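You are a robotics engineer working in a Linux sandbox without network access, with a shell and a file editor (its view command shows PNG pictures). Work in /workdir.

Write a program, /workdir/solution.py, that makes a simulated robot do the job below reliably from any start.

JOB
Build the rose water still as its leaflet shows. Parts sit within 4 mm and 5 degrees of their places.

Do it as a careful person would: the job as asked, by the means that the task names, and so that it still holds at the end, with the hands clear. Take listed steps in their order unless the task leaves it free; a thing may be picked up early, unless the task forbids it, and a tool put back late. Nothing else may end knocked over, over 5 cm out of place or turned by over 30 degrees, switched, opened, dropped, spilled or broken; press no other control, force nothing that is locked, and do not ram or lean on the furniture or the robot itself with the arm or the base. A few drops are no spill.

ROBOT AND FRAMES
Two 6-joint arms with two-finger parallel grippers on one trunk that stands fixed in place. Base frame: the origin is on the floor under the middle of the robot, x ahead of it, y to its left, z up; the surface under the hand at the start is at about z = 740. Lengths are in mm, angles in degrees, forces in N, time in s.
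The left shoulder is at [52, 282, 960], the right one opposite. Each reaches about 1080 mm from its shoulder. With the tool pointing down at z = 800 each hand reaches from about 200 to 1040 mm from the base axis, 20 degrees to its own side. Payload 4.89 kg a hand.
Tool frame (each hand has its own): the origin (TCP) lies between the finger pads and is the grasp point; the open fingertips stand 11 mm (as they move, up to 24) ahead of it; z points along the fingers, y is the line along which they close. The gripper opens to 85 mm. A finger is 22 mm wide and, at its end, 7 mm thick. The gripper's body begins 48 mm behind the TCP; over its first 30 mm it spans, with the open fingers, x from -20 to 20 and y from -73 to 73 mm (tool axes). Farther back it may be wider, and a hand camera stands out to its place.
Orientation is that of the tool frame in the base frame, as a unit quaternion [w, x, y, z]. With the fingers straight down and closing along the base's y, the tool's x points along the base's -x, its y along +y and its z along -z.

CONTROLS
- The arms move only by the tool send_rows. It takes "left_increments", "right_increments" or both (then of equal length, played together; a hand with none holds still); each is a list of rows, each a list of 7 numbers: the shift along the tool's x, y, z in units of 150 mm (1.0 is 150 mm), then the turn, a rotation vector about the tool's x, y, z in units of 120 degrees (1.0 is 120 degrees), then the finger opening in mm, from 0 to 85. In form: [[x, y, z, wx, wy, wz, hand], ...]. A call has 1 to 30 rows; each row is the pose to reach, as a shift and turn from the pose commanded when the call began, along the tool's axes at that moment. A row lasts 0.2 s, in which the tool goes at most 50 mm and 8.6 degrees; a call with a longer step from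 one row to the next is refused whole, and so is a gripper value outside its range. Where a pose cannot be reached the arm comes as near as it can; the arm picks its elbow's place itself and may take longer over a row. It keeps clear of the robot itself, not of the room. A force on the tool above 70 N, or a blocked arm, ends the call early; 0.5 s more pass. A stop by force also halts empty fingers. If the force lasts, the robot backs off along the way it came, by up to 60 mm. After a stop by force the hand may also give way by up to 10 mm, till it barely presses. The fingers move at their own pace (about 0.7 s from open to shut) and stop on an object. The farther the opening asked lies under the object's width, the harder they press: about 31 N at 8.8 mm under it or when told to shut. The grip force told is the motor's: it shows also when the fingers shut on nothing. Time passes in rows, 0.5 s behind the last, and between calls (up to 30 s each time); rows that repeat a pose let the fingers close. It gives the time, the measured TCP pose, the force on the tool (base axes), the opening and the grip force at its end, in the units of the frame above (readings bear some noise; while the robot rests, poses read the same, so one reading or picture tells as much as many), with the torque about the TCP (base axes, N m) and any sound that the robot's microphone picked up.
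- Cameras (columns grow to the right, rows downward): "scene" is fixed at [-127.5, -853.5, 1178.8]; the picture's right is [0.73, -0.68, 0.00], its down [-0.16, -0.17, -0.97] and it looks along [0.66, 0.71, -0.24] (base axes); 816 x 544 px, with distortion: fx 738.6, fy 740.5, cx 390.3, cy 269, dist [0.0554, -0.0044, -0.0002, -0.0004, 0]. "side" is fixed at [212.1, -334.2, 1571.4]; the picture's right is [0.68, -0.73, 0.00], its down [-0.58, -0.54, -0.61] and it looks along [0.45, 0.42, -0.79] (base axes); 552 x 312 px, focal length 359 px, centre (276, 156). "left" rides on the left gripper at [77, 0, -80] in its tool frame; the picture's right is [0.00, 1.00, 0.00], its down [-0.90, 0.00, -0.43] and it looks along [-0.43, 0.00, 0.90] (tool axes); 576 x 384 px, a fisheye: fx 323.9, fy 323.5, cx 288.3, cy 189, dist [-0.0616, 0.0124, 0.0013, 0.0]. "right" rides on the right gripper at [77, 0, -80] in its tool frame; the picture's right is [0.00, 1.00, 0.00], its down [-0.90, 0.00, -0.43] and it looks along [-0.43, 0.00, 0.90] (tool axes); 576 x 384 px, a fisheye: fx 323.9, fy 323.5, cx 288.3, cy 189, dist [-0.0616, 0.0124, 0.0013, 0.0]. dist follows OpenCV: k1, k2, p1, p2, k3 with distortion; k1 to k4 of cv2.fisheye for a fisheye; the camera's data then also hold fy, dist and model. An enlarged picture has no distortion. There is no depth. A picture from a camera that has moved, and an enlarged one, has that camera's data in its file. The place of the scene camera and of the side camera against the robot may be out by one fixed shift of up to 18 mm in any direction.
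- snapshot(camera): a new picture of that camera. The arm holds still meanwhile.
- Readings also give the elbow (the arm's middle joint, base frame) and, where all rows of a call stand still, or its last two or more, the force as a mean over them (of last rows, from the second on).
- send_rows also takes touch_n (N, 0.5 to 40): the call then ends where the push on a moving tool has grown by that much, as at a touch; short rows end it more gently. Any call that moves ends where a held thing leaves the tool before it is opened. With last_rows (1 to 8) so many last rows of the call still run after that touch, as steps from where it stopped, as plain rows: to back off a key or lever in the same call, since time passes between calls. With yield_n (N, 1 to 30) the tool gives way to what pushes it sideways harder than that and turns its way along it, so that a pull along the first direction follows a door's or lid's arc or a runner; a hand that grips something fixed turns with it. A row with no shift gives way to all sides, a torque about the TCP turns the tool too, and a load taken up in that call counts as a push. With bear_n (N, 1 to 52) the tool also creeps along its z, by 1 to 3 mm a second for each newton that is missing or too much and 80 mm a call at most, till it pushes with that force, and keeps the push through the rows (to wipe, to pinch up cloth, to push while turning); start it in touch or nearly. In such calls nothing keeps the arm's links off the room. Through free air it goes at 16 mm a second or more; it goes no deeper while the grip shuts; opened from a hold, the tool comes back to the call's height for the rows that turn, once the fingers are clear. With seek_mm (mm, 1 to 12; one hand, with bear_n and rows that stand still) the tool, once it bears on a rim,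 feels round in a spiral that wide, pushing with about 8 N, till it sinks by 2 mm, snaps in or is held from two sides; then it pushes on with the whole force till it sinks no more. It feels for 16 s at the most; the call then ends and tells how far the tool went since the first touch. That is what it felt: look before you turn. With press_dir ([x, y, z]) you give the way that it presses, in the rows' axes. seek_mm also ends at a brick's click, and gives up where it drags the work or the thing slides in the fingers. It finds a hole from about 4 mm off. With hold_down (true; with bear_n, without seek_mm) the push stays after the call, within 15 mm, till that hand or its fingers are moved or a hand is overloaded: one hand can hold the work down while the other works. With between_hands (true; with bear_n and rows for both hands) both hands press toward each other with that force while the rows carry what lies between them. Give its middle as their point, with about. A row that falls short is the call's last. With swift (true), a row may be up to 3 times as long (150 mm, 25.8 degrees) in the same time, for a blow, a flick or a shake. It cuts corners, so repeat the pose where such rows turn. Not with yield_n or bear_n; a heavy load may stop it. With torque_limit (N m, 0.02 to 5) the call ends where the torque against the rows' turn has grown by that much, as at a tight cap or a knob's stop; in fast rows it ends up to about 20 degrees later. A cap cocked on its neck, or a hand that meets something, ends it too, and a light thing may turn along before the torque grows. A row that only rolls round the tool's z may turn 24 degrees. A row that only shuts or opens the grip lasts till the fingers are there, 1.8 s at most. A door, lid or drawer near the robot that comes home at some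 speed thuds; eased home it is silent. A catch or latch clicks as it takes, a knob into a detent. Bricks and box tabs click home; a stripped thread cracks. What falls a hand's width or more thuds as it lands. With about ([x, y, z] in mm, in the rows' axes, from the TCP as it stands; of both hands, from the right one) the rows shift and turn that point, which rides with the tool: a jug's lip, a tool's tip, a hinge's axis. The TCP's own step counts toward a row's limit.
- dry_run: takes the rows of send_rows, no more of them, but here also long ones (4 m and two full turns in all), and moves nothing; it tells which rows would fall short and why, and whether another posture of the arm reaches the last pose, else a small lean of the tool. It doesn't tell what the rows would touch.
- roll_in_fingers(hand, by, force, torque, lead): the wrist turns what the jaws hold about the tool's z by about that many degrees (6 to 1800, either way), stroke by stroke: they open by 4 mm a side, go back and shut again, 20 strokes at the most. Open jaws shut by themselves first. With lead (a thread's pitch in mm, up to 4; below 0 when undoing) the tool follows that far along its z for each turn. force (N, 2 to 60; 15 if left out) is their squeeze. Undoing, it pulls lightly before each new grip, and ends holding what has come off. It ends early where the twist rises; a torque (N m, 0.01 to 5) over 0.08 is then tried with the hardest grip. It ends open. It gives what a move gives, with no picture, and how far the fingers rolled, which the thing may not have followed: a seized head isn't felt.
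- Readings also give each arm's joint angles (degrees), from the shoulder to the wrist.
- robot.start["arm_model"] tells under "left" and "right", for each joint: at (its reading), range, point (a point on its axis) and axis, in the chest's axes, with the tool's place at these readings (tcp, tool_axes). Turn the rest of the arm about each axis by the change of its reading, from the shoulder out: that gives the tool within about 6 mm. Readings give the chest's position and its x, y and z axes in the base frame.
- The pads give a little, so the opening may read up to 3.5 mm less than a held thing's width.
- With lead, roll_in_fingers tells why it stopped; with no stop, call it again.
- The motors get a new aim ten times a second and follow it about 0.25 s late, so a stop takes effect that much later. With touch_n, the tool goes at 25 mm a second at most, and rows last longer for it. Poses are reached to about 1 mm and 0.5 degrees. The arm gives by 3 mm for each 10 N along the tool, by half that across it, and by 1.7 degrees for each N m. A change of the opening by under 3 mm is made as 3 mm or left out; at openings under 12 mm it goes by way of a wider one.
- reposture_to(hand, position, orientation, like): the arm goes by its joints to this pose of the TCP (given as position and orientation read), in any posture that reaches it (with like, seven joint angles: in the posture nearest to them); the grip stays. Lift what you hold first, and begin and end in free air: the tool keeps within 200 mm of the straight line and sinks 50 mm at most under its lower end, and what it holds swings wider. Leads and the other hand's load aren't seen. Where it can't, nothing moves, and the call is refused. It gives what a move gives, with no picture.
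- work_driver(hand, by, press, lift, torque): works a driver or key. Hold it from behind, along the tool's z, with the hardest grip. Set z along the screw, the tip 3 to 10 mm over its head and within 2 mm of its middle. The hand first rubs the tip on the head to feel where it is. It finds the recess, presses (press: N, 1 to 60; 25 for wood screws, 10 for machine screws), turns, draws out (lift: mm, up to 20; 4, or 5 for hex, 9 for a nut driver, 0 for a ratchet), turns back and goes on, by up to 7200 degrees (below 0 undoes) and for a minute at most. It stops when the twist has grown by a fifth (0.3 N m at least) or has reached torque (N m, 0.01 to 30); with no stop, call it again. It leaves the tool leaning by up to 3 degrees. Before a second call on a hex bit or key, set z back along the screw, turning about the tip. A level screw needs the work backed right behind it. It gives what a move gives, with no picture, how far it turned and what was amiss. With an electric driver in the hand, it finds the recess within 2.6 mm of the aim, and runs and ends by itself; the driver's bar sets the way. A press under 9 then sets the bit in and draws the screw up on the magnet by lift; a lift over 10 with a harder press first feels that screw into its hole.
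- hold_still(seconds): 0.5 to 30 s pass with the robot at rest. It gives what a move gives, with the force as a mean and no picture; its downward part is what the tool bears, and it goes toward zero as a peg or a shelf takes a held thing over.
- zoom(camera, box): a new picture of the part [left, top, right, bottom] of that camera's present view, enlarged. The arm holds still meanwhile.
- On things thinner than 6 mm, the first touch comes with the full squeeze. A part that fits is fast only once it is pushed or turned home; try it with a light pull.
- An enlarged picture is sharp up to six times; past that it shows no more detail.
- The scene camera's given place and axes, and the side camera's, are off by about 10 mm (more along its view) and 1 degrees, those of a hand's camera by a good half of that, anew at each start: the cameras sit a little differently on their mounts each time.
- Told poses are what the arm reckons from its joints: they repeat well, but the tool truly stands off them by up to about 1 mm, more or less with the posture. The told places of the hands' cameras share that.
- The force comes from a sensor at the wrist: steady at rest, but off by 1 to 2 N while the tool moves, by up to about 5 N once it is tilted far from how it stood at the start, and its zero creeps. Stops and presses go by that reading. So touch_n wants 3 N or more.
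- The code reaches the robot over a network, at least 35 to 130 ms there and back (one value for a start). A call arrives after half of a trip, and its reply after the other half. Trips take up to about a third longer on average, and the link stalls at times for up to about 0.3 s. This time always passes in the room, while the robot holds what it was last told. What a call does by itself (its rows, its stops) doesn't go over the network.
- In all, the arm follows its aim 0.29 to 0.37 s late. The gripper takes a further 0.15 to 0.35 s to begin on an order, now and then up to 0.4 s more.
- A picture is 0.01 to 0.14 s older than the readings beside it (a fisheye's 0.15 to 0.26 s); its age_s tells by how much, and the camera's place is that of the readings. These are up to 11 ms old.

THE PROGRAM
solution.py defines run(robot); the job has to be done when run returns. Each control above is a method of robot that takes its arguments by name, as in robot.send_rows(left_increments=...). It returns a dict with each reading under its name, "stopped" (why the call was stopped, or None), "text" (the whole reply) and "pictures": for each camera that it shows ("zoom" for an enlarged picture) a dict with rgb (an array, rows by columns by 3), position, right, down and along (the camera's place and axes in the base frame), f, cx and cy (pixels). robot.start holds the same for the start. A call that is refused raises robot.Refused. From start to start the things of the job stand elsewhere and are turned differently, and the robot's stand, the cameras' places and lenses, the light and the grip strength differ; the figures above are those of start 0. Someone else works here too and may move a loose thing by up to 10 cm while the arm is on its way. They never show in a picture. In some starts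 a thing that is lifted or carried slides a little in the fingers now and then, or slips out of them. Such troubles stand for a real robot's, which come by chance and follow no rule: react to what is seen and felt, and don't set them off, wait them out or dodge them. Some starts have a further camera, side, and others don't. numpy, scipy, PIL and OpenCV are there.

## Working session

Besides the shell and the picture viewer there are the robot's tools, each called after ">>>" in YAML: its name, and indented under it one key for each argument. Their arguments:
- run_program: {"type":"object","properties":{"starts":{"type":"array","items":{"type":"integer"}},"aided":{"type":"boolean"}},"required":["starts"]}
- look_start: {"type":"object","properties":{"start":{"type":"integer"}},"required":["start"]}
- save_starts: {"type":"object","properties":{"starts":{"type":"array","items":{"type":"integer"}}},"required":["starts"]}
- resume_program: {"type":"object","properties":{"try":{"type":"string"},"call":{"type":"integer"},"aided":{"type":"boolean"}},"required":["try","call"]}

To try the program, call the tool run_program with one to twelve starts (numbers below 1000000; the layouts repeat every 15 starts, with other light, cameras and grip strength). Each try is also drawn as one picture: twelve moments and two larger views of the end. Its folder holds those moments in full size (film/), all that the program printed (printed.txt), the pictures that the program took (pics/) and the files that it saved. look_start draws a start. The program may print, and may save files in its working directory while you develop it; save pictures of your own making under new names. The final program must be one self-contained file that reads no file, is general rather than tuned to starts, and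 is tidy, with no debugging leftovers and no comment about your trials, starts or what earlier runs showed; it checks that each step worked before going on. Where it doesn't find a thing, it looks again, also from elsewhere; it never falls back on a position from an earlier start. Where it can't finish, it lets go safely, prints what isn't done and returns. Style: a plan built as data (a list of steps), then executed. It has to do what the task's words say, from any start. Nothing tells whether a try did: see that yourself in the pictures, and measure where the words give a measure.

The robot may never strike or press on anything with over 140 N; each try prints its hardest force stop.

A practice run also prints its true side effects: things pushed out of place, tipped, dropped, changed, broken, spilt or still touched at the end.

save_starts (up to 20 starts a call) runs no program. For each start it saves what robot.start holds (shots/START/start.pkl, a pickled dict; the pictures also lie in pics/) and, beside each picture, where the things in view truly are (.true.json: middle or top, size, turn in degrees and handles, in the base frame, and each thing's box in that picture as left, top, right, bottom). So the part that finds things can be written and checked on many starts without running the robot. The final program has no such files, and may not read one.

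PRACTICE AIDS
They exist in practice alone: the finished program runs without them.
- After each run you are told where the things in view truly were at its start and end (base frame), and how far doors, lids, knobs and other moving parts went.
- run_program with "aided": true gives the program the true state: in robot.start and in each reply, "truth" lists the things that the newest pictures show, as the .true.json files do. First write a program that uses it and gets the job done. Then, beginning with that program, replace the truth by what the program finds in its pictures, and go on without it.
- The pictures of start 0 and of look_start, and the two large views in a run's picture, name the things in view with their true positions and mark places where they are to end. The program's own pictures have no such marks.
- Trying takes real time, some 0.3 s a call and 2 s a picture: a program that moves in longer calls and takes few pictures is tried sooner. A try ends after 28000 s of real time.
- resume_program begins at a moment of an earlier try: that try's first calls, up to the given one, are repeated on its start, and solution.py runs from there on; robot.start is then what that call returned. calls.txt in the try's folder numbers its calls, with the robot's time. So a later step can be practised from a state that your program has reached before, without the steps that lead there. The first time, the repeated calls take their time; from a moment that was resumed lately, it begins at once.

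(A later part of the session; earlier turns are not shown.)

```bash
cd /workdir; cat src/d_shapes.py src/e_kit.py
```

```text
# ---------------------------------------------------------------------------------------------------- solids

MATERIALS = ["copper", "brass", "wood", "pink", "teal", "dark", "steel", "glass", "mesh", "paper"]
SOFT = "soft"


def spaced(length, spacing):
    """Evenly spaced shares of a length, each in the middle of its stretch."""
    count = max(int(np.ceil(length / spacing)), 1)
    return (np.arange(count) + 0.5) / count


def around(radius, spacing, least=8):
    angles = 2 * np.pi * spaced(max(2 * np.pi * radius, least * spacing), spacing)
    return np.stack([np.cos(angles), np.sin(angles), 0 * angles], axis=1)


class Lathe:
    """A body of revolution. Its profile (r, z) runs counter-clockwise. A corner marked SOFT shows only as a contour."""

    def __init__(self, material, profile, frame=np.eye(4)):
        self.material, self.frame = material, frame
        self.corners = np.array([corner[:2] for corner in profile], float)
        self.sides = np.diff(self.corners, axis=0)
        self.normals = unit(self.sides[:, ::-1] * [1, -1])
        rings, sharp = [np.zeros((4, 0, 3))], []
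        for i, (radius, height) in enumerate(self.corners[1:-1]):
            out = around(radius, 3.0, 16)
            rings.append([out * radius + height * UP, np.cross(UP, out)] +
                         [out * normal[0] + normal[1] * UP for normal in self.normals[i:i + 2]])
            sharp += [len(profile[i + 1]) == 2] * len(out)
        self.rings, self.sharp = np.concatenate(rings, axis=1), np.array(sharp, bool)

    def edges(self, eye):
        """Points, tangents and normals of the creases and of the contour seen from the eye."""
        points, tangents, below, above = self.rings
        grazed = np.sum(below * (eye - points), axis=1) * np.sum(above * (eye - points), axis=1) < 0
        found = [np.array([points, tangents, unit(below + above)])[:, self.sharp | grazed]]
        for corner, side, normal in zip(self.corners, self.sides, self.normals):
            cosine = (normal @ corner - normal[1] * eye[2]) / (normal[0] * np.hypot(*eye[:2]) + 1e-9)
            if abs(cosine) < 1 and normal[0] > 0:
                for angle in np.arctan2(eye[1], eye[0]) + np.arccos(cosine) * np.array([-1, 1]):
                    plane = np.array([[np.cos(angle), np.sin(angle), 0], UP])
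                    points = (corner + spaced(np.linalg.norm(side), 3.0)[:, None] * side) @ plane
                    found.append(np.broadcast_arrays(points, unit(side) @ plane, normal @ plane))
        return np.concatenate(found, axis=1)

    def skin(self, spacing):
        """Points and normals all over the surface."""
        rings = []
        for corner, side, normal in zip(self.corners, self.sides, self.normals):
            for radius, height in corner + spaced(np.linalg.norm(side), spacing)[:, None] * side:
                out = around(radius, spacing, 4)
                rings.append([out * radius + height * UP, out * normal[0] + normal[1] * UP])
        return np.concatenate(rings, axis=1)

    def hides(self, points, eye):
        """Which points have this body between them and the eye."""
        ray = (eye - points)[:, None]
        rise = np.where(np.abs(ray[..., 2]) < 1e-3, 1e-3, ray[..., 2])
        first, rate = (self.corners[:-1, 1] - points[:, 2:]) / rise, self.sides[:, 1] / rise
        at, way = points[:, None, :2] + first[..., None] * ray[..., :2], rate[..., None] * ray[..., :2]
        a = np.sum(way * way, axis=2) - self.sides[:, 0] ** 2 + 1e-9
        b = np.sum(at * way, axis=2) - self.corners[:-1, 0] * self.sides[:, 0]
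        square = b * b - a * (np.sum(at * at, axis=2) - self.corners[:-1, 0] ** 2)
        share = (np.multiply.outer([-1, 1], np.sqrt(np.maximum(square, 0))) - b) / a
        far = first + share * rate
        return np.any((square > 0) & (share >= 0) & (share <= 1) & (far > 0) & (far < 1), axis=(0, 2))


class Slab:
    """A box from one corner to the opposite one. Its edges stop short of rounded corners."""

    def __init__(self, material, low, high, frame=np.eye(4), rounding=0.0, edged=True):
        self.material = material
        self.frame, self.half = frame @ pose(np.add(low, high) / 2), np.abs(np.subtract(high, low)) / 2
        lines = [np.zeros((3, 0, 3))]
        for axis, signs in itertools.product(range(3), itertools.product((-1, 1), repeat=2)):
            length, out = 2 * (self.half[axis] - rounding), np.insert(signs, axis, 0)
            if edged and length > 0:
                along = np.eye(3)[axis]
                points = out * self.half + (spaced(length, 3 + length / 60)[:, None] - 0.5) * length * along
                lines.append(np.broadcast_arrays(points, along, unit(out)))
        self.creases = np.concatenate(lines, axis=1)

    def edges(self, eye):
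        return self.creases

    def lattice(self, half, spacing):
        rows = [np.linspace(-size, size, int(np.ceil(2 * size / spacing)) + 1) for size in half]
        return np.stack(np.meshgrid(*rows), axis=-1).reshape(-1, 3)

    def skin(self, spacing):
        faces = []
        for normal in np.vstack([np.eye(3), -np.eye(3)]):
            points = self.lattice(np.maximum(self.half - 1, 0) * (1 - np.abs(normal)), spacing) + normal * self.half
            faces.append(np.broadcast_arrays(points, normal))
        return np.concatenate(faces, axis=1)

    def balls(self):
        """Rows of centre and radius of balls that fill the box."""
        radius = self.half.min()
        centres = carry(self.frame, self.lattice(self.half - radius, max(1.2 * radius, 6.0)))
        return np.column_stack([centres, np.full(len(centres), radius)])

    def hides(self, points, eye):
        ray = eye - points + 1e-9
        near, far = (-self.half - points) / ray, (self.half - points) / ray
        return np.maximum(np.minimum(near, far).max(axis=1), 0) < np.minimum(np.maximum(near, far).min(axis=1), 1)


def pipe(material, radius, path):
    """Cylinders along a path of points (x, z)."""
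    path = np.insert(np.array(path, float), 1, 0, axis=1)
    return [Lathe(material, [(radius, 0), (radius, np.linalg.norm(end - start))],
                  frame_from(start, end - start, [0, 1, 0])) for start, end in zip(path, path[1:])]


def hoop(material, radius, height, frame=np.eye(4)):
    """A circle that shows on a surface, such as the rim of a hole."""
    return Lathe(material, [(radius, height - 0.05), (radius, height), (radius - 0.05, height)], frame)


class Shape:
    """Solids that move as one."""

    def __init__(self, solids, spacing=3.0):
        self.solids = solids
        self.points, self.normals, self.materials = self.skin(spacing)
        low, high = self.points.min(axis=0), self.points.max(axis=0)
        self.middle = (low + high) / 2
        self.radius = np.linalg.norm(self.points - self.middle, axis=1).max() + 2
        self.hulls = [carry(solid.frame, solid.skin(12.0)[0]) for solid in solids]

    @staticmethod
    def gather(solids, parts):
        return [np.concatenate([carry(solid.frame, part[i]) if i == 0 else part[i] @ solid.frame[:3, :3].T
                                for solid, part in zip(solids, parts)]) for i in range(len(parts[0]))]

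    def skin(self, spacing):
        parts = [solid.skin(spacing) for solid in self.solids]
        materials = [np.full(part.shape[1], MATERIALS.index(solid.material)) for solid, part in zip(self.solids, parts)]
        return self.gather(self.solids, parts) + [np.concatenate(materials)]

    def edges(self, eye):
        return self.gather(self.solids, [solid.edges(carry(inverse(solid.frame), [eye])[0]) for solid in self.solids])

    def hides(self, points, eye):
        ray = unit(eye - points)
        miss = self.middle - points
        miss = miss - np.maximum(np.sum(miss * ray, axis=1), 0)[:, None] * ray
        hidden, open_ = np.zeros(len(points), bool), np.flatnonzero(np.linalg.norm(miss, axis=1) < self.radius)
        for solid in self.solids:
            if len(open_) and solid.material != "glass":
                back = inverse(solid.frame)
                hit = solid.hides(carry(back, points[open_]), carry(back, [eye])[0])
                hidden[open_[hit]], open_ = True, open_[~hit]
        return hidden


# ---------------------------------------------------------------------------------------------------- the hand

def fingertip(opening):
    """How far the fingertips stand ahead of the TCP."""
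    return np.sqrt(57.5 ** 2 - (opening / 2 - 5.7) ** 2) - 33


def link(start, end, half_width, radius, frame):
    """A bar of the finger mechanism between two points (y, z)."""
    start, end = np.array([0, *start]), np.array([0, *end])
    return Slab("dark", (-radius, -half_width, -radius), (radius, half_width, np.linalg.norm(end - start) + radius),
                frame @ frame_from(start, end - start, [1, 0, 0]), edged=False)


@functools.lru_cache(maxsize=64)
def gripper(opening):
    """The fingers and the palm in the tool frame. Only the pads show edges."""
    gap, tip = opening / 2, fingertip(opening)
    crank = np.array([55, -63.5]) + np.array([7, -23.5]) * opening / 85
    solids = [Slab("dark", (-30, -38, -95), (30, 38, -64), edged=False)]
    for side in spin(0), spin(180):
        solids += [Slab("dark", (-11, gap, tip - 37.5), (11, gap + 7, tip), side, rounding=5.0),
                   Slab("dark", (-8, gap + 1, tip - 42), (8, gap + 13.5, tip - 6), side, edged=False),
                   link((gap + 7.5, tip - 44.5), (gap + 25.5, tip - 51), 14, 6.5, side),
                   link((13.2, -77.5), (gap + 7.5, tip - 44.5), 19.5, 6.0, side),
                   link((gap + 25.5, tip - 51), crank, 14, 6.5, side),
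                   link((31, -93), crank, 14, 7.0, side)]
    return Shape(solids, spacing=20.0)


CAMERA = np.array([77.0, 0.0, -80.0])
WRIST_BALLS = [(0, 0, -105, 44), (0, 0, -135, 44), (0, 0, -165, 44), (0, 0, -200, 48), (0, 0, -242, 55),
               (0, 0, -275, 50), (81, 0, -89, 25), (58, 0, -105, 18)]
LINK_RADIUS = 68.0


@functools.lru_cache(maxsize=64)
def hand_balls(opening):
    return np.vstack([solid.balls() for solid in gripper(opening).solids] + [WRIST_BALLS])


# ---------------------------------------------------------------------------------------------------- the kit

BURNER, RING = pose((-62, 0, 0)), pose((68, 0, 0))
RISER, OUTLET = pose((-65, 0, 0)), pose((65, 0, 0))
PLATE_TOP = 14
PLATE = Slab("teal", (-125, -65, 2), (125, 65, PLATE_TOP), rounding=3.0)


def socket(height):
    """The profile of a neck that takes an end of the swan neck."""
    return [(11.4, height), (9.1, height), (7.3, height - 2), (7.3, height - 15, SOFT), (0, height - 15)]


def mouth(height):
    """The profile of the wide mouth of the boiler and of the column."""
    return [(28.4, height), (27.5, height, SOFT), (25.8, height - 2)]


def foot(radius, height=0):
    return [(radius - 1, height, SOFT), (radius, height + 1, SOFT)]


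def leaflet_solids():
    face = pose((0, -97, 0), turn([60.3, 0, 0]))
    lines = [((u - 1.2, 13, 0), (u + 1.2, 274, 0.1)) for u in range(-200, 201, 100)]
    lines += [((-200, v - 1.2, 0), (200, v + 1.2, 0.1)) for v in (13, 100, 187, 274)]
    return [Slab("paper", (-210, 4, -3), (210, 305, 0), face),
            Slab("paper", (-210, 0, -3), (210, 270, 0), pose((0, 96, 0), turn([99.5, 0, 0])), edged=False),
            Slab("paper", (107, 29, 0), (195, 76, 0.1), face, rounding=2.0),
            *[Slab("paper", low, high, face, rounding=2.0) for low, high in lines]]


SHAPES = {
    "base": Shape([
        PLATE,
        Lathe("dark", [(52, 14), (52, 36), (46.3, 36), (43.4, 33), (43.4, 28.3), (0, 28.3)], BURNER),
        Lathe("brass", [(26, 14), (25.2, 14), (25.3, 20), (22.4, 20), (20.6, 18), (20.6, 14), (20, 14)], RING),
        *[Lathe("brass", [(6.5, 14), (6.5, 100), (4, 100, SOFT), (4, 114, SOFT), (2.5, 116), (0, 116)], pose((68, y, 0)))
          for y in (-48, 48)]]),
    "boiler": Shape([Lathe("copper", [(0, 0), (41.5, 0, SOFT), (42.8, 1.5, SOFT), (42.8, 35.8), (28.4, 50), *mouth(65),
                                      (25.8, 50, SOFT), (40, 36, SOFT), (40, 3, SOFT), (0, 3)])]),
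    "column": Shape([Lathe("copper", [(19.5, 0), *foot(25.2), (25.2, 8, SOFT), (28.4, 8), *mouth(48), (25.8, 14),
                                      (19.5, 14), (19.5, 0)])]),
    "dome": Shape([Lathe("copper", [(0, 0), *foot(25.2), (25.2, 8, SOFT), (28.4, 8, SOFT), (29.1, 17, SOFT),
                                    (28.3, 26, SOFT), (24.5, 31.5, SOFT), (19, 38, SOFT), (11.4, 43), *socket(58)])]),
    "basket": Shape([Lathe("mesh", [(0, 0), *foot(24.6), (24.6, 24), (22.8, 24), (22.8, 16)]),
                     Lathe("pink", [(22.8, 16), (0, 16)]),
                     Lathe("mesh", [(2.4, 16), (2.4, 37, SOFT), (7, 37, SOFT), (7, 49, SOFT), (6, 50), (0, 50)])]),
    "flask": Shape([Lathe("glass", [(0, 0), (20, 0, SOFT), (20, 12.5), (20, 28.3), (19.9, 36), (18.1, 36),
                                    (10.5, 45, SOFT), (10.4, 55), (8, 55), (8, 45)])]),
    "funnel": Shape([Lathe("pink", [(4.3, 0), *foot(7.1), (7.1, 12, SOFT), (11, 12, SOFT), (11.2, 14, SOFT), (17, 22),
                                    (17, 30), (14.8, 30), (14.8, 22), (4.3, 13.5, SOFT), (4.3, 0)])]),
    "shelf": Shape([Slab("dark", (-27, -60, 0), (27, 60, 8), rounding=8.0), hoop("dark", 18.6, 8),
                    *[hoop("dark", 4.6, 8, pose((0, y, 0))) for y in (-48, 48)]]),
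    "cup": Shape([Lathe("brass", [(0, 0), *foot(18), (18, 6, SOFT), *foot(28.4, 6), (28.4, 56), (25.7, 56),
                                  (25.7, 10, SOFT), (0, 10)])]),
    "coil": Shape([Lathe("copper", [(0, 0), (3.5, 0, SOFT), (3.5, 20, SOFT), (13, 20, SOFT), (13, 23)]),
                   Lathe("copper", [(19.5, 27), (19.5, 60)]), Lathe("copper", [(19, 61), (14, 61)]),
                   Lathe("copper", [(0, 67), (11.4, 67), *socket(84)])]),
    "neck": Shape([
        Lathe("copper", [(0, -11), (6.8, -11, SOFT), (6.8, 0)], RISER),
        Lathe("brass", [(6.8, 0), (10.4, 0), (10.4, 5), (9, 5)], RISER),
        Lathe("copper", [(9, 5), (9, 35), (5, 35), (3, 33), (3, 10, SOFT), (0, 10)], RISER),
        Lathe("copper", [(0, -19), (6.8, -19, SOFT), (6.8, -8)], OUTLET),
        Lathe("brass", [(6.8, -8), (10.4, -8), (10.4, -3), (5.5, -3)], OUTLET),
        *pipe("copper", 5.6, [(-56, 19.7), (-1.5, 28.3), (62, 22), (65, 17), (65, -3)])]),
    "thermometer": Shape([Lathe("steel", [(0, 0), (1, 0, SOFT), (2.5, 2, SOFT), (2.5, 36, SOFT), (6, 36), (6, 40, SOFT),
                                          (15, 40, SOFT), (16, 41), (16, 51), (15, 52, SOFT), (14, 52), (0, 52)])], 2.0),
    "neck block": Shape([Slab("wood", (-100, -22, 0), (100, 22, 42), rounding=2.0),
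                         Lathe("wood", [(15, 42), (15, 50), (0, 50)], pose((-80, 0, 0)))]),
    "coil block": Shape([Slab("wood", (-55, -22, 0), (55, 22, 42), rounding=2.0)]),
    "shelf rest": Shape([Slab("wood", (-22, -50, 0), (22, 50, 12), edged=False)]),
    "leaflet": Shape(leaflet_solids(), 8.0),
}

ROUND = spin(np.arange(0, 360, 15))
SYMMETRY = {name: ROUND for name in ("boiler", "column", "dome", "basket", "flask", "funnel", "cup", "coil", "thermometer")}
SYMMETRY.update({"shelf": spin(np.array([0, 180])), "neck": spin(np.array([0]))})

Rest = namedtuple("Rest", "frame yaws")


def resting(name, tilt=0, step=360, span=(0, 360), lift=0):
    """A way for a thing to rest on the table, tilted about its x axis, and the turns in which to look for it."""
    tilted = pose(rotation=turn([tilt, 0, 0]))
    lowest = carry(tilted, SHAPES[name].points)[:, 2].min() if tilt else 0
    return Rest(shifted(tilted, (lift - lowest) * UP), np.arange(*span, step))


# How the things are laid out, and how else a part may come to lie.
LAID_OUT = {name: resting(name) for name in ("boiler", "column", "dome", "basket", "flask", "funnel", "cup")}
LAID_OUT.update({
    "base": resting("base", step=10),
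    "leaflet": resting("leaflet", step=5, span=(-135, -44)),
    "neck": resting("neck", step=10, lift=50),
    "coil": resting("coil", lift=22),
    "shelf": resting("shelf", step=10, span=(0, 180), lift=12),
    "thermometer": resting("thermometer", 71, step=20)})
FALLEN = {name: [resting(name, tilt, step=360 if tilt == 180 else 20) for tilt in tilts] for name, tilts in {
    "boiler": [90], "column": [90, 180], "dome": [90, 116], "basket": [90], "flask": [90], "funnel": [66, 180],
    "cup": [90, 180], "coil": [90], "neck": [90, -90], "thermometer": [90, 180]}.items()}
FALLEN["shelf"] = [resting("shelf", step=10, span=(0, 180))]

# What some parts are laid out on: the stand, where the part sits on it, and how the stand may be turned under it.
STANDS = {"neck": ("neck block", (-15, 0, 50), [0]), "shelf": ("shelf rest", (0, 0, 12), [0]),
          "coil": ("coil block", (-28, 0, 22), range(0, 360, 15))}

Grip = namedtuple("Grip", "tool width cost")
LEANS = 0, 15, -15, 30, -30, 45, -45, 60, -60, 75, -75, 90
PAD_DEPTH = 7.0


def grips(width, low, leans=LEANS, site=np.eye(4), cost=0.0):
    """Grips across the z axis of a site on a part, leaning about the closing line, with the pads' ends at a height."""
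    found = []
    for lean in leans:
        rise = low + 5 + (PAD_DEPTH - 5) * np.cos(np.radians(lean)) + 6 * abs(np.sin(np.radians(lean)))
        tool = site @ pose(rise * UP, turn([0, 180 - lean, 0])) @ pose((PAD_DEPTH - fingertip(width)) * UP)
        found.append(Grip(tool, width, cost + abs(lean) / 100))
    return found


def foot_grips(width, low, height):
    """Grips from the side of a part's foot, for a part of this height that has fallen."""
    return grips(width, low, (45, -45, 60, -60, 75, -75), pose(height * UP, turn([180, 0, 0])))


def end_grips(length):
    """Grips on both ends of a part that lies too close to something to be taken by its sides."""
    return [grips(length, -PAD_DEPTH, [0], pose(length / 2 * UP, turn([about, 0, 0])), 3)[0] for about in (90, -90)]


def pipe_grips(x, z, slope, about, leans, cost):
    """Grips from all round on a spot of the swan neck's pipe. Those from the side may be shallow."""
    ways = [(roll, -10) for roll in range(-90, 91, 15)] + [(roll, -4.5) for roll in (-90, -75, 75, 90)]
    return [grip for roll, low in ways for grip in
            grips(11.4, low, leans, pose((x, 0, z), turn([0, -slope, 0]) @ turn([roll, 0, 0])) @ spin(about),
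                  cost + abs(roll) / 60 + (low + 10) / 8)]


GRIPS = {
    "boiler": grips(56.8, 51.5) + end_grips(65),
    "column": grips(56.8, 26) + foot_grips(56.8, 20, 48) + end_grips(48),
    "dome": grips(22.8, 44.5) + grips(58.0, 10, cost=3) + foot_grips(58.0, 32, 58),
    "basket": grips(14.0, 37.5) + grips(49.2, 3, cost=3) + foot_grips(49.2, 27, 50),
    "flask": grips(20.8, 45.5) + grips(40.0, 14, cost=3) + foot_grips(40.0, 24, 55) + end_grips(55),
    "funnel": grips(34.0, 17) + foot_grips(14.2, 20, 30) + foot_grips(34.0, 0, 30),
    "shelf": [grip for low, y, cost in [(-4, 0, 0), (2.5, 0, 1), (2.5, 30, 4), (2.5, -30, 4)]
              for grip in grips(54.0, low, LEANS[:9], pose((0, y, 0)) @ spin(90), cost)],
    "cup": grips(56.8, 32) + foot_grips(56.8, 28, 56) + end_grips(56),
    "coil": grips(22.8, 68.5) + grips(39.0, 35, cost=3) + foot_grips(39.0, 30, 84),
    "neck": (pipe_grips(-5, 27.5, 0, 0, LEANS[:5], 0) + pipe_grips(-5, 27.5, 0, 180, LEANS[:5], 0) +
             pipe_grips(-28, 24.1, 9, 0, (20, 35), 1) + pipe_grips(30, 25.2, -5.7, 180, (20, 35), 1)),
    "thermometer": (grips(32.0, 36, (40, 50, 60, 70)) + grips(32.0, 36, (-40, -55, -70, 80, 90), cost=2) +
                    foot_grips(32.0, 2.5, 52) + grips(5.0, 11, (70, -70, 90, -90), cost=4)),
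}

# The leaflet's steps. The part goes so deep into its seats; then, in each joint, a point of the part lies on a point
# of a thing that is already in place.
Joint = namedtuple("Joint", "point seat seat_point")
Step = namedtuple("Step", "part depth joints")
PLAN = [
    Step("boiler", 8, [Joint((0, 0, 0), "base", (-62, 0, 28))]),
    Step("flask", 6, [Joint((0, 0, 0), "base", (68, 0, 14))]),
    Step("column", 8, [Joint((0, 0, 8), "boiler", (0, 0, 65))]),
    Step("funnel", 12, [Joint((0, 0, 12), "flask", (0, 0, 55))]),
    Step("basket", 37, [Joint((0, 0, 0), "column", (0, 0, 11))]),
    Step("dome", 8, [Joint((0, 0, 8), "column", (0, 0, 48))]),
    Step("shelf", 16, [Joint((0, -48, 0), "base", (68, -48, 100)), Joint((0, 48, 0), "base", (68, 48, 100))]),
    Step("cup", 6, [Joint((0, 0, 6.7), "shelf", (0, 0, 8))]),
    Step("coil", 20, [Joint((0, 0, 20.3), "cup", (0, 0, 10))]),
    Step("neck", 11, [Joint((-65, 0, 0), "dome", (0, 0, 58)), Joint((65, 0, -8), "coil", (0, 0, 84))]),
    Step("thermometer", 34, [Joint((0, 0, 34), "neck", (-65, 0, 35))]),
]
```

```bash
cd /workdir; cat src/f_view.py
```

```text
# ---------------------------------------------------------------------------------------------------- pictures

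class Packed:
    """An image with values from -limit to limit, kept in whole numbers to save memory."""

    def __init__(self, image, limit=1.0, kind=np.uint8):
        self.zero = np.iinfo(kind).max // 2
        self.scale = np.float32(limit / self.zero)
        self.image = (np.clip(image, -limit, limit) / self.scale + self.zero + 0.5).astype(kind)

    def at(self, pixels):
        """The values at pixel positions (an array of rows by columns by 2)."""
        values = cv2.remap(self.image, pixels.astype(np.float32), None, cv2.INTER_LINEAR, None, cv2.BORDER_REPLICATE)
        return (values.astype(np.float32) - self.zero) * self.scale


def held(load, tool):
    """A list with the (shape, frame) of a hand's load, if it has one."""
    return [(SHAPES[load.name], tool @ load.frame)] if load else []


class Camera:
    """The geometry of a hand camera's picture, with the hand as it stood and what it held."""

    def __init__(self, picture, arm, load=None):
        self.arm, self.load, self.tool, self.fingers = arm, load, arm.tool, gripper(round(arm.width, 1))
        self.size = np.array(np.shape(picture["rgb"])[1::-1])
        axes = np.column_stack([picture["right"], picture["down"], picture["along"]])
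        self.told = pose(picture["position"], Rotation.from_matrix(axes).as_matrix())
        self.focal = np.array([picture["f"], picture.get("fy", picture["f"])])
        self.fisheye = picture["dist"] if picture.get("model") == "fisheye" else None
        self.centre = np.array([picture["cx"], picture["cy"]]) - 0.5

    def at(self, tool):
        """This camera with the hand, as it is now, at another pose."""
        other = copy.copy(self)
        other.told, other.tool = tool @ inverse(self.tool) @ self.told, tool
        other.load, other.fingers = self.arm.load, gripper(round(self.arm.width, 1))
        return other

    @property
    def own(self):
        return [(self.fingers, self.tool), *held(self.load, self.tool)]

    @property
    def frame(self):
        return self.told @ self.arm.mount

    @property
    def eye(self):
        return self.frame[:3, 3]

    def project(self, points):
        local = carry(inverse(self.frame), points)
        flat = local[..., :2] / np.maximum(local[..., 2:], 1.0)
        if self.fisheye is not None:
            radius = np.maximum(np.linalg.norm(flat, axis=-1, keepdims=True), 1e-9)
            angle = np.arctan(radius)
            flat = flat / radius * angle * np.polyval([*self.fisheye[::-1], 1], angle ** 2)
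        return np.where(local[..., 2:] > 1, flat * self.focal + self.centre, -1000)

    def holds(self, at, border=3):
        return np.all((at > border) & (at < self.size - 1 - border), axis=-1)

    def sees(self, points, blockers):
        """Which points lie in the picture with neither the hand nor a (shape, frame) in front of them."""
        seen = self.holds(self.project(points))
        for shape, frame in [*self.own, *blockers]:
            if seen.any():
                back = inverse(frame)
                seen[seen] = ~shape.hides(carry(back, points[seen]), carry(back, [self.eye])[0])
        return seen

    def outline(self, shape, frame, others):
        """Points and tangents of the edges of a shape that show in this view."""
        points, tangents, normals = shape.edges(carry(inverse(frame), [self.eye])[0])
        seen = self.sees(carry(frame, points + 0.4 * normals), [(shape, frame), *others])
        return carry(frame, points[seen]), tangents[seen] @ frame[:3, :3].T


class View(Camera):
    """A picture, kept as the slopes of its brightness."""

    def __init__(self, picture, arm, load=None):
        super().__init__(picture, arm, load)
        light = cv2.GaussianBlur(np.asarray(picture["rgb"], np.float32), (0, 0), 0.8)
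        level = cv2.GaussianBlur(light.mean(axis=2), (0, 0), 8)[..., None] + 30
        slopes = np.dstack([cv2.Scharr(light, -1, dx, 1 - dx, scale=1 / 32) / level for dx in (1, 0)])
        steepness = np.linalg.norm(slopes, axis=2)
        self.slopes, self.grain = Packed(slopes, 4.0, np.uint16), float(np.percentile(steepness, 35))
        self.study(light, steepness)

    def study(self, light, steepness):
        """Keeps what else is wanted of the picture."""


Trace = namedtuple("Trace", "points gain noise offsets weights")


def trace(view, shape, frame, others, reach):
    """For each point of a shape's outline: the picture's edges within a reach (mm) across it, and by how many pixels
    the point moves across for each mm along the base's axes."""
    points, tangents = view.outline(shape, frame, others)
    if not len(points):
        return Trace(points, points, np.zeros(0), np.zeros((0, 6)), np.zeros((0, 6)))
    at = view.project(points)
    moves = np.stack([view.project(points + 0.1 * axis) - at for axis in np.eye(3)], axis=2) / 0.1
    along = unit(np.einsum("nij,nj->ni", moves, tangents))
    across = along[:, ::-1] * [1, -1]
    gain = np.einsum("ni,nij->nj", across, moves)
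    scale = np.linalg.norm(gain, axis=1)
    span = int(reach * np.median(scale)) + 4
    steps = np.arange(-span, span + 1)
    slopes = view.slopes.at(at[:, None] + steps[:, None] * across[:, None]).reshape(len(at), len(steps), 2, 3)
    steep, askew = (np.linalg.norm(np.einsum("nsjc,nj->nsc", slopes, way), axis=2) for way in (across, along))
    before, here, after = steep[:, :-2], steep[:, 1:-1], steep[:, 2:]
    peak = (here > before) & (here >= after) & (askew[:, 1:-1] < 0.55 * here)
    strength = np.maximum(here - 2 * view.grain, 0) * peak
    weights = strength / (strength + 0.018)
    offsets = steps[1:-1] + peak * 0.5 * (before - after) / np.minimum(before - 2 * here + after, -1e-9)
    best = np.argsort(-weights * (1.5 - np.abs(offsets) / span), axis=1)[:, :6]
    return Trace(points, gain, np.hypot(0.6, 0.2 * scale), *(np.take_along_axis(a, best, 1) for a in (offsets, weights)))


def joined(traces):
    return Trace(*map(np.concatenate, zip(*traces)))


def leverage(found, pivot):
    """How many pixels each traced point moves for a shift (mm) and a turn (degrees) in the pivot's axes."""
    twist = np.cross(found.points - pivot[:3, 3], found.gain) * np.radians(1)
    return np.hstack([found.gain @ pivot[:3, :3], twist @ pivot[:3, :3]])


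def nudge(step, pivot=np.eye(4)):
    return pivot @ pose(step[:3], turn(step[3:])) @ inverse(pivot)


def closeness(found, moved, slack):
    """How well each of the picture's edges agrees with its point once that has moved by so many pixels."""
    width = np.hypot(found.noise, slack * np.linalg.norm(found.gain, axis=1))[:, None]
    return found.weights * np.exp(-0.5 * ((found.offsets - moved[..., None]) / width) ** 2)


def settle(found, lever, spread, gone, step, slacks):
    """Refines a step so that the outline lies on the picture's edges, mindful of the spread that was expected and of
    the way already gone."""
    for slack in np.repeat(slacks, 3):
        near = closeness(found, lever @ step, slack)
        share = near / (near.sum(axis=1, keepdims=True) + 0.08)
        trust = 0.1 / (found.noise ** 2 + (slack * np.linalg.norm(found.gain, axis=1)) ** 2)
        normal = lever.T @ (lever * (trust * share.sum(axis=1))[:, None]) + np.diag(1 / spread ** 2)
        step = np.linalg.solve(normal, lever.T @ (trust * np.sum(share * found.offsets, axis=1)) - gone / spread ** 2)
    return step


def align(measure, spread, sway, search=True):
    """Finds the step, of about the given spread, that lays outlines on the pictures' edges. measure(step, reach) gives
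    the trace and its leverage; sway is how far the outlines may be off (mm). Also tells how well the edges support them."""
    spread = np.maximum(spread, 1e-3)
    gone = np.zeros(len(spread))
    for share in (1, 0.3, 0):
        found, lever = measure(gone, 1 + 2.2 * share * sway)
        if len(lever) < 12:
            return 0 * gone, 0.0, len(lever)
        step, slack = 0 * gone, 0.2 * share * sway
        if search and share:
            few = np.linspace(0, len(lever) - 1, min(len(lever), 160)).astype(int)
            tries = SCATTER[:int(share * 4 * 6 ** min(np.sum(spread > 0.7), 3.3))] * spread * share
            scores = closeness(Trace(*(part[few] for part in found)), tries @ lever[few].T, slack).max(axis=2).mean(axis=1)
            step = tries[np.argmax(scores - 0.004 * np.sum(((gone + tries) / spread) ** 2, axis=1))]
        step = settle(found, lever, spread, gone, step, [slack, slack / 2])
        gone = gone + step
    return gone, closeness(found, lever @ step, 0.1).max(axis=1).mean(), len(lever)


Fit = namedtuple("Fit", "frame support count")
SCATTER = np.vstack([np.zeros(6), np.random.default_rng(0).normal(size=(1500, 6))])


def fit(shape, frame, views, others, spread, pivot=None, riders=()):
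    """Lays a shape, and the (shape, frame) things that ride on it, on the edges in the views. It may move by about the
    spread: three shifts and three turns in the pivot's axes, by default the base's through the shape's middle."""
    pivot = pose(carry(frame, [shape.middle])[0]) if pivot is None else pivot

    def measure(step, reach):
        things = [(thing, nudge(step, pivot) @ at) for thing, at in [(shape, frame), *riders]]
        found = joined([trace(view, *thing, [*things[:i], *things[i + 1:], *others], reach)
                        for view in views for i, thing in enumerate(things)])
        return found, leverage(found, nudge(step, pivot) @ pivot)

    sway = np.hypot(max(spread[:3]), np.radians(max(spread[3:])) * shape.radius)
    step, support, count = align(measure, spread, sway)
    return Fit(nudge(step, pivot) @ frame, support, count)


def best_fit(shape, frame, views, others, spreads, pivot=None, riders=()):
    """The fit with the least of some growing spreads, unless a greater one suits the edges clearly better."""
    fits = [fit(shape, frame, views, others, spread, pivot, riders) for spread in spreads]
    return fits[np.argmax([found.support - 0.03 * i for i, found in enumerate(fits)])]


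def climb(shape, found, views, others):
    """Fits a shape anew in all directions, from where the last fit left it, for as long as that gains support."""
    while True:
        better = best_fit(shape, found.frame, views, others, [(3, 3, 4, 6, 6, 6), (8, 8, 3, 10, 10, 20)])
        if better.support < found.support + 0.02:
            return found
        found = better


def calibrate_on_pads(arm, views):
    """Finds where the camera sits on the hand from where it shows the finger pads."""
    def measure(step, reach):
        arm.mount = nudge(step)
        traces = [trace(view, view.fingers, view.tool, [], reach) for view in views]
        return joined(traces), np.vstack([-leverage(found, view.frame) for found, view in zip(traces, views)])

    arm.mount = nudge(align(measure, (5, 5, 5, 0.1, 0.1, 0.1), 5)[0])


def calibrate_on_things(arms, views, placed):
    """Refines the cameras' mounts and the frames of (shape, frame) things on the table together, and gives by how much
    the table is higher than was thought."""
    mounts = [arm.mount for arm in arms]
    first = 6 * len(arms) + 1

    def moved(step):
        for i, (arm, mount) in enumerate(zip(arms, mounts)):
            arm.mount = mount @ nudge(step[6 * i:6 * i + 6])
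        return [(shape, nudge([x, y, step[first - 1], 0, 0, yaw], pose(frame[:3, 3])) @ frame)
                for (shape, frame), (x, y, yaw) in zip(placed, step[first:].reshape(-1, 3))]

    def measure(step, reach):
        now, traces, levers = moved(step), [], []
        for view in views:
            for i, (shape, frame) in enumerate(now + [(view.fingers, view.tool)]):
                found = trace(view, shape, frame, now[:i] + now[i + 1:], reach)
                lever, camera = np.zeros((len(found.points), len(step))), 6 * arms.index(view.arm)
                lever[:, camera:camera + 6] = -leverage(found, view.frame)
                if i < len(now):
                    own = leverage(found, pose(frame[:3, 3]))
                    lever[:, first - 1], lever[:, first + 3 * i:first + 3 * i + 3] = own[:, 2], own[:, [0, 1, 5]]
                traces.append(found)
                levers.append(lever)
        return joined(traces), np.vstack(levers)

    step = align(measure, [3, 3, 3, 1, 1, 1] * len(arms) + [2] + [4, 4, 3] * len(placed), 5, search=False)[0]
    return moved(step), step[first - 1]
```

```bash
cd /workdir; cat src/g_find.py
```

```text
# ---------------------------------------------------------------------------------------------------- finding things

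TABLE = 740.0
AREA = (300.0, -650.0), (1250.0, 750.0)
PITCH = 5.0

# Hue, its tolerance and the least saturation of the coloured materials, against the table's grey.
HUES = {"copper": (324, 14, 0.3), "brass": (283, 16, 0.3), "wood": (306, 8, 0.22), "pink": (18, 18, 0.25),
        "teal": (178, 45, 0.1)}


def ramp(value, low, high):
    return np.clip((value - low) / (high - low), 0, 1)


def blurred(image, sigma):
    return cv2.GaussianBlur(image, (0, 0), sigma)


class Wide(View):
    """A picture of much of the table. Its suits tell, from 0 to 1, how well each pixel suits each material."""

    def study(self, light, steepness):
        light = np.log(light + 8)
        spots = np.stack(np.meshgrid(*np.linspace(*AREA, 50).T, TABLE), axis=-1).reshape(-1, 3)
        columns, rows = self.project(spots[self.sees(spots, [])]).astype(int).T
        light -= np.median(light[rows, columns] if len(rows) > 20 else light.reshape(-1, 3), axis=0)
        red, blue, bright = light[..., 0] - light[..., 1], light[..., 2] - light[..., 1], light.mean(axis=2)
        hue, saturation = np.degrees(np.arctan2(blue, red)), np.hypot(red, blue)
        suits = {name: ramp(np.abs((hue - middle + 180) % 360 - 180), 1.5 * width, 0.7 * width) *
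                 ramp(saturation, 0.5 * least, 1.2 * least) for name, (middle, width, least) in HUES.items()}
        grey, edgy = ramp(saturation, 0.35, 0.18), ramp(steepness - 2.5 * self.grain, 0.008, 0.06)
        bold = np.maximum(1 - grey, ramp(bright, -0.6, -0.8)) * (1 - suits["teal"])
        plain = 1 - cv2.dilate(cv2.morphologyEx(bold, cv2.MORPH_OPEN, np.ones((7, 7))), np.ones((11, 11)))
        suits["wood"] *= ramp(saturation, 0.8, 0.6)
        suits["dark"] = grey * ramp(bright, -0.4, -0.75)
        suits["steel"] = suits["glass"] = ramp(blurred(edgy * plain, 1.5), 0.05, 0.6)
        suits["mesh"] = grey * (0.6 + 0.4 * suits["steel"])
        suits["paper"] = (blurred(bright, 3) - blurred(bright, 10)) / 0.08
        self.suits = Packed(np.dstack([suits[name] for name in MATERIALS]))

    def uncovered(self, placed):
        """A mask of the pixels that show neither the hand nor one of the (shape, frame) things, but for the plate."""
        mask = np.ones(self.size[::-1], np.float32)
        for shape, frame in [*self.own, *placed]:
            for solid, hull in zip(shape.solids, shape.hulls):
                at = self.project(carry(frame, hull))
                if solid is not PLATE and self.holds(at).any():
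                    cv2.fillConvexPoly(mask, cv2.convexHull(at[at[:, 0] > -1000].astype(np.int32)), 0)
        return Packed(cv2.erode(mask, np.ones((7, 7)), borderValue=0))


def nearest(views, frame):
    """The few nearest views that have the frame's origin in the picture."""
    showing = [view for view in views if view.sees(frame[None, :3, 3], [])[0]]
    return sorted(showing, key=lambda view: np.linalg.norm(view.eye - frame[:3, 3]))[:4]


def scattered(points, count):
    """The indices of some of the points that lie far from each other."""
    chosen, gap = [], np.full(len(points), np.inf)
    for _ in range(count):
        chosen.append(np.argmax(gap))
        gap = np.minimum(gap, np.linalg.norm(points - points[chosen[-1]], axis=1))
    return np.array(chosen)


class Evidence:
    """What several wide views agree on: for level planes over the table, how well each spot suits each material."""

    def __init__(self, views, placed, table, area=AREA):
        self.views, self.placed, self.table = views, placed, table
        self.masks = [view.uncovered(placed) for view in views]
        self.spots = np.stack(np.meshgrid(*[np.arange(low, high, PITCH) for low, high in zip(*area)]), axis=-1)
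        self.planes = {}

    def plane(self, height):
        """The summed suitability of each material and the number of views that see each spot."""
        if height not in self.planes:
            points = np.insert(self.spots, 2, self.table + height, axis=2)
            total, count = 0, 0
            for view, mask in zip(self.views, self.masks):
                at = view.project(points)
                seen = mask.at(at)
                total, count = total + view.suits.at(at) * seen[..., None], count + seen
            self.planes[height] = np.abs(np.moveaxis(total, 2, 0)).astype(np.float16, order="C"), count
        return self.planes[height]

    def response(self, points, materials, layer, unseen):
        """For each spot: the mean suitability at the points when they are moved there."""
        total = 0
        for (x, y, z), material in zip(points, materials):
            suits, count = self.plane(max(round(z / layer), 1) * layer)
            mean = (suits[material].astype(np.float32) + 0.7 * unseen) / (count + 0.7)
            move = np.array([[1, 0, -round(x / PITCH)], [0, 1, -round(y / PITCH)]], np.float32)
            total = total + cv2.warpAffine(mean, move, mean.shape[::-1], flags=cv2.INTER_NEAREST)
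        return total / len(points)

    def guesses(self, shape, rest):
        """The frames in which a shape, resting in the given way, suits the evidence best."""
        random, coarse = np.random.default_rng(0), 2 if shape.radius > 200 else 1
        covered = shape.hides(shape.points + 0.5 * shape.normals, carry(inverse(rest.frame), [1e4 * UP])[0])
        tops = np.flatnonzero((shape.normals @ rest.frame[2, :3] > 0.3) & ~covered)
        middle = carry(rest.frame, shape.points[tops]).mean(axis=0) * [1, 1, 0]
        on = carry(rest.frame, shape.points[tops]) - middle
        off = random.choice(on, 2000) + 13 * coarse * random.choice(around(1, 1, 32), 2000)
        off = off[cKDTree(on[:, :2]).query(off[:, :2])[0] > 9 * coarse]
        some, off = scattered(on, 24 * coarse ** 2), off[scattered(off, 20 * coarse)]
        own, main = shape.materials[tops][some], [np.bincount(shape.materials[tops]).argmax()] * len(off)
        scores = np.array([self.response(carry(spin(yaw), on[some]), own, 8 * coarse, 0.0) -
                           0.7 * self.response(carry(spin(yaw), off), main, 8 * coarse, 0.7) for yaw in rest.yaws])
        peaks = np.argwhere((scores > 0.05) & (scores == ndimage.maximum_filter(scores, (3, 5, 5), mode="wrap")))
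        frames = []
        for k, row, column in peaks[np.argsort(-scores[tuple(peaks.T)])][:200]:
            frame = pose([*self.spots[row, column], self.table]) @ spin(rest.yaws[k]) @ pose(-middle) @ rest.frame
            if len(frames) < 10 and sum(apart(shape, frame, other) < 40 for other in frames) < 4:
                frames.append(frame)
        return frames

    def agreement(self, shape, frame):
        """How well the colours suit a shape where the views show it."""
        pick = np.linspace(0, len(shape.points) - 1, 120).astype(int)
        points, values = carry(frame, shape.points[pick] + 0.5 * shape.normals[pick]), []
        for view in nearest(self.views, frame):
            seen = view.sees(points, [(shape, frame), *self.placed])
            values.extend(view.suits.at(view.project(points)[None])[0, np.arange(120), shape.materials[pick]][seen])
        return np.mean(np.abs(values)) if values else 0.0


def apart(shape, first, second):
    """How far a shape's middle is from one frame to another."""
    return np.linalg.norm(carry(first, [shape.middle]) - carry(second, [shape.middle]))


def bulk(name, frame):
    """The spot (x, y) over which most of a thing is."""
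    return carry(frame, SHAPES[name].points)[:, :2].mean(axis=0)


def overlap(first, second):
    """The share of one (shape, frame) thing's surface that lies within the other's solids."""
    points, inside = carry(inverse(second[1]) @ first[1], first[0].points[::5]), False
    for solid, hull in zip(second[0].solids, second[0].hulls):
        local, corners = carry(inverse(solid.frame), points), carry(inverse(solid.frame), hull)
        inside = inside | np.all((local > corners.min(axis=0) - 1) & (local < corners.max(axis=0) + 1), axis=1)
    return np.mean(inside)


def loose_spread(name, frame, shift, angle, rise=0):
    """How a thing that rests on the table may be off: the turn of a round one that stands does not count."""
    stands = SYMMETRY.get(name) is ROUND and abs(frame[2, 2]) > 0.99
    return shift, shift, rise, 0, 0, 0 if stands else angle


Find = namedtuple("Find", "quality name frame")


class Scene:
    """What is known of the table: where the things are, which parts are fitted, and what else stands about."""

    def __init__(self):
        self.table = TABLE
        self.frames, self.laid_out, self.last_seen = {}, {}, {}
        self.fitted = []
        self.clutter = np.zeros((0, 3))
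        self.doubt = 0.0

    def placed(self, without=None):
        """The (shape, frame) of the known things but one. With the base, the fitted parts are left out too."""
        left_out = [without, *(self.fitted if without == "base" else [])]
        return [(SHAPES[name], frame) for name, frame in self.frames.items() if name not in left_out]

    def riders(self):
        return [(SHAPES[name], self.frames[name]) for name in self.fitted]

    def goal(self, step):
        """The frame that the step's part has when it is fitted."""
        own = np.array([joint.point for joint in step.joints], float)
        seats = np.array([carry(self.frames[joint.seat], [joint.seat_point])[0] for joint in step.joints])
        yaws = [np.degrees(np.arctan2(*(ends[-1] - ends[0])[1::-1])) for ends in (seats, own)]
        return pose(seats.mean(axis=0)) @ spin(yaws[0] - yaws[1]) @ pose(-own.mean(axis=0))

    def put(self, name, frame):
        """Notes where a thing is. The fitted parts go along with the base."""
        for rider in self.fitted if name == "base" else []:
            self.frames[rider] = frame @ inverse(self.frames[name]) @ self.frames[rider]
        self.frames[name] = frame

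    def forget(self, name):
        self.last_seen[name] = self.frames.pop(name)
        self.fitted = [other for other in self.fitted if other != name]

    def has_room(self, name, frame):
        thing = SHAPES[name], frame
        return all(max(overlap(thing, other), overlap(other, thing)) < 0.35 for other in self.placed(name))

    def rests(self, name):
        """The ways in which a thing may rest. A part that was lost may have fallen."""
        return [LAID_OUT[name], *(FALLEN.get(name, []) if name in self.last_seen else [])]

    def grounded(self, name, frame):
        """A frame on the table, lifted onto the still's plate if a part there would be over it."""
        if name in FALLEN and "base" in self.frames:
            middle = carry(inverse(self.frames["base"]) @ frame, [SHAPES[name].middle])[0]
            return shifted(frame, np.all(np.abs(middle[:2]) < PLATE.half[:2]) * PLATE_TOP * UP)
        return frame

    def guesses(self, evidence, name):
        """Frames in which a thing may be, each with how far it may be off."""
        for rest in self.rests(name):
            for frame in evidence.guesses(SHAPES[name], rest):
                shift, angle = 3 + SHAPES[name].radius / 35, 0.45 * np.ptp(rest.yaws[:2])
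                yield self.grounded(name, frame), loose_spread(name, frame, shift, angle)

    def frames_at(self, name, spot):
        """The frames in which a thing may rest with its bulk over a spot (x, y)."""
        return [self.grounded(name, pose([*spot, self.table]) @ spin(yaw) @ pose([*-bulk(name, rest.frame), 0]) @ rest.frame)
                for rest in self.rests(name) for yaw in rest.yaws]

    def finds(self, evidence, names):
        """Where things may be, going by their colours and edges, the most convincing find first."""
        finds = []
        for name in names:
            for guess, spread in self.guesses(evidence, name):
                views = nearest(evidence.views, guess)
                if len(views) > 1 and self.has_room(name, guess):
                    frame, support, _ = fit(SHAPES[name], guess, views, self.placed(name), spread)
                    finds.append(Find(support * min(evidence.agreement(SHAPES[name], frame) / 0.65, 1), name, frame))
        return sorted(finds, key=lambda find: -find.quality)

    def search(self, views, names, least):
        """Looks for things and takes the most convincing finds that do not stand in each other's way."""
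        evidence = Evidence(views, [], self.table)
        for quality, name, frame in self.finds(evidence, [name for name in names if name not in self.frames]):
            if quality > least and name not in self.frames and self.has_room(name, frame):
                self.put(name, frame)

    def calibrate(self, arms, views):
        names = [name for name in self.frames if name != "leaflet"]
        placed, rise = calibrate_on_things(arms, views, [(SHAPES[name], self.frames[name]) for name in names])
        self.table += rise
        self.frames = {name: shifted(frame, rise * UP) for name, frame in self.frames.items()}
        self.frames.update({name: frame for name, (_, frame) in zip(names, placed)})

    def add_stand(self, views, part):
        """Adds the block or rest under a part, if the part is laid out on one."""
        name, seat, yaws = STANDS[part]
        if part in self.frames and self.frames[part][2, 2] > 0.99:
            guesses = self.frames[part] @ spin(np.array(yaws)) @ pose(-np.array(seat))
            views, spread = nearest(views, guesses[0]), (1, 1, 0, 0, 0, 6 * (len(yaws) > 1))
            if views and abs(guesses[0][2, 3] - self.table) < 4:
                fits = [fit(SHAPES[name], guess, views, self.placed(name), spread) for guess in guesses]
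                self.put(name, max(fits, key=lambda found: found.support).frame)

    def map_clutter(self, views):
        """Notes where the views agree that something stands on the table that is none of the known things."""
        evidence, solid, points = Evidence(views, self.placed(), self.table), True, []
        for height in range(16, 90, 12):
            suits, count = evidence.plane(height)
            solid = solid & (count > 1.5) & (suits[:MATERIALS.index("glass")].sum(axis=0) > 0.7 * count)
            solid = ndimage.binary_opening(solid, np.ones((2, 2)))
            points.append(np.insert(evidence.spots[solid], 2, self.table + height, axis=1))
        self.clutter = np.vstack(points)
        self.clear_clutter()

    def clear_clutter(self):
        """Drops the clutter that the known things account for."""
        known = np.vstack([carry(frame, shape.points) for shape, frame in self.placed()] + [UP])
        self.clutter = self.clutter[cKDTree(known[:, :2]).query(self.clutter[:, :2], distance_upper_bound=40)[0] > 30]
```

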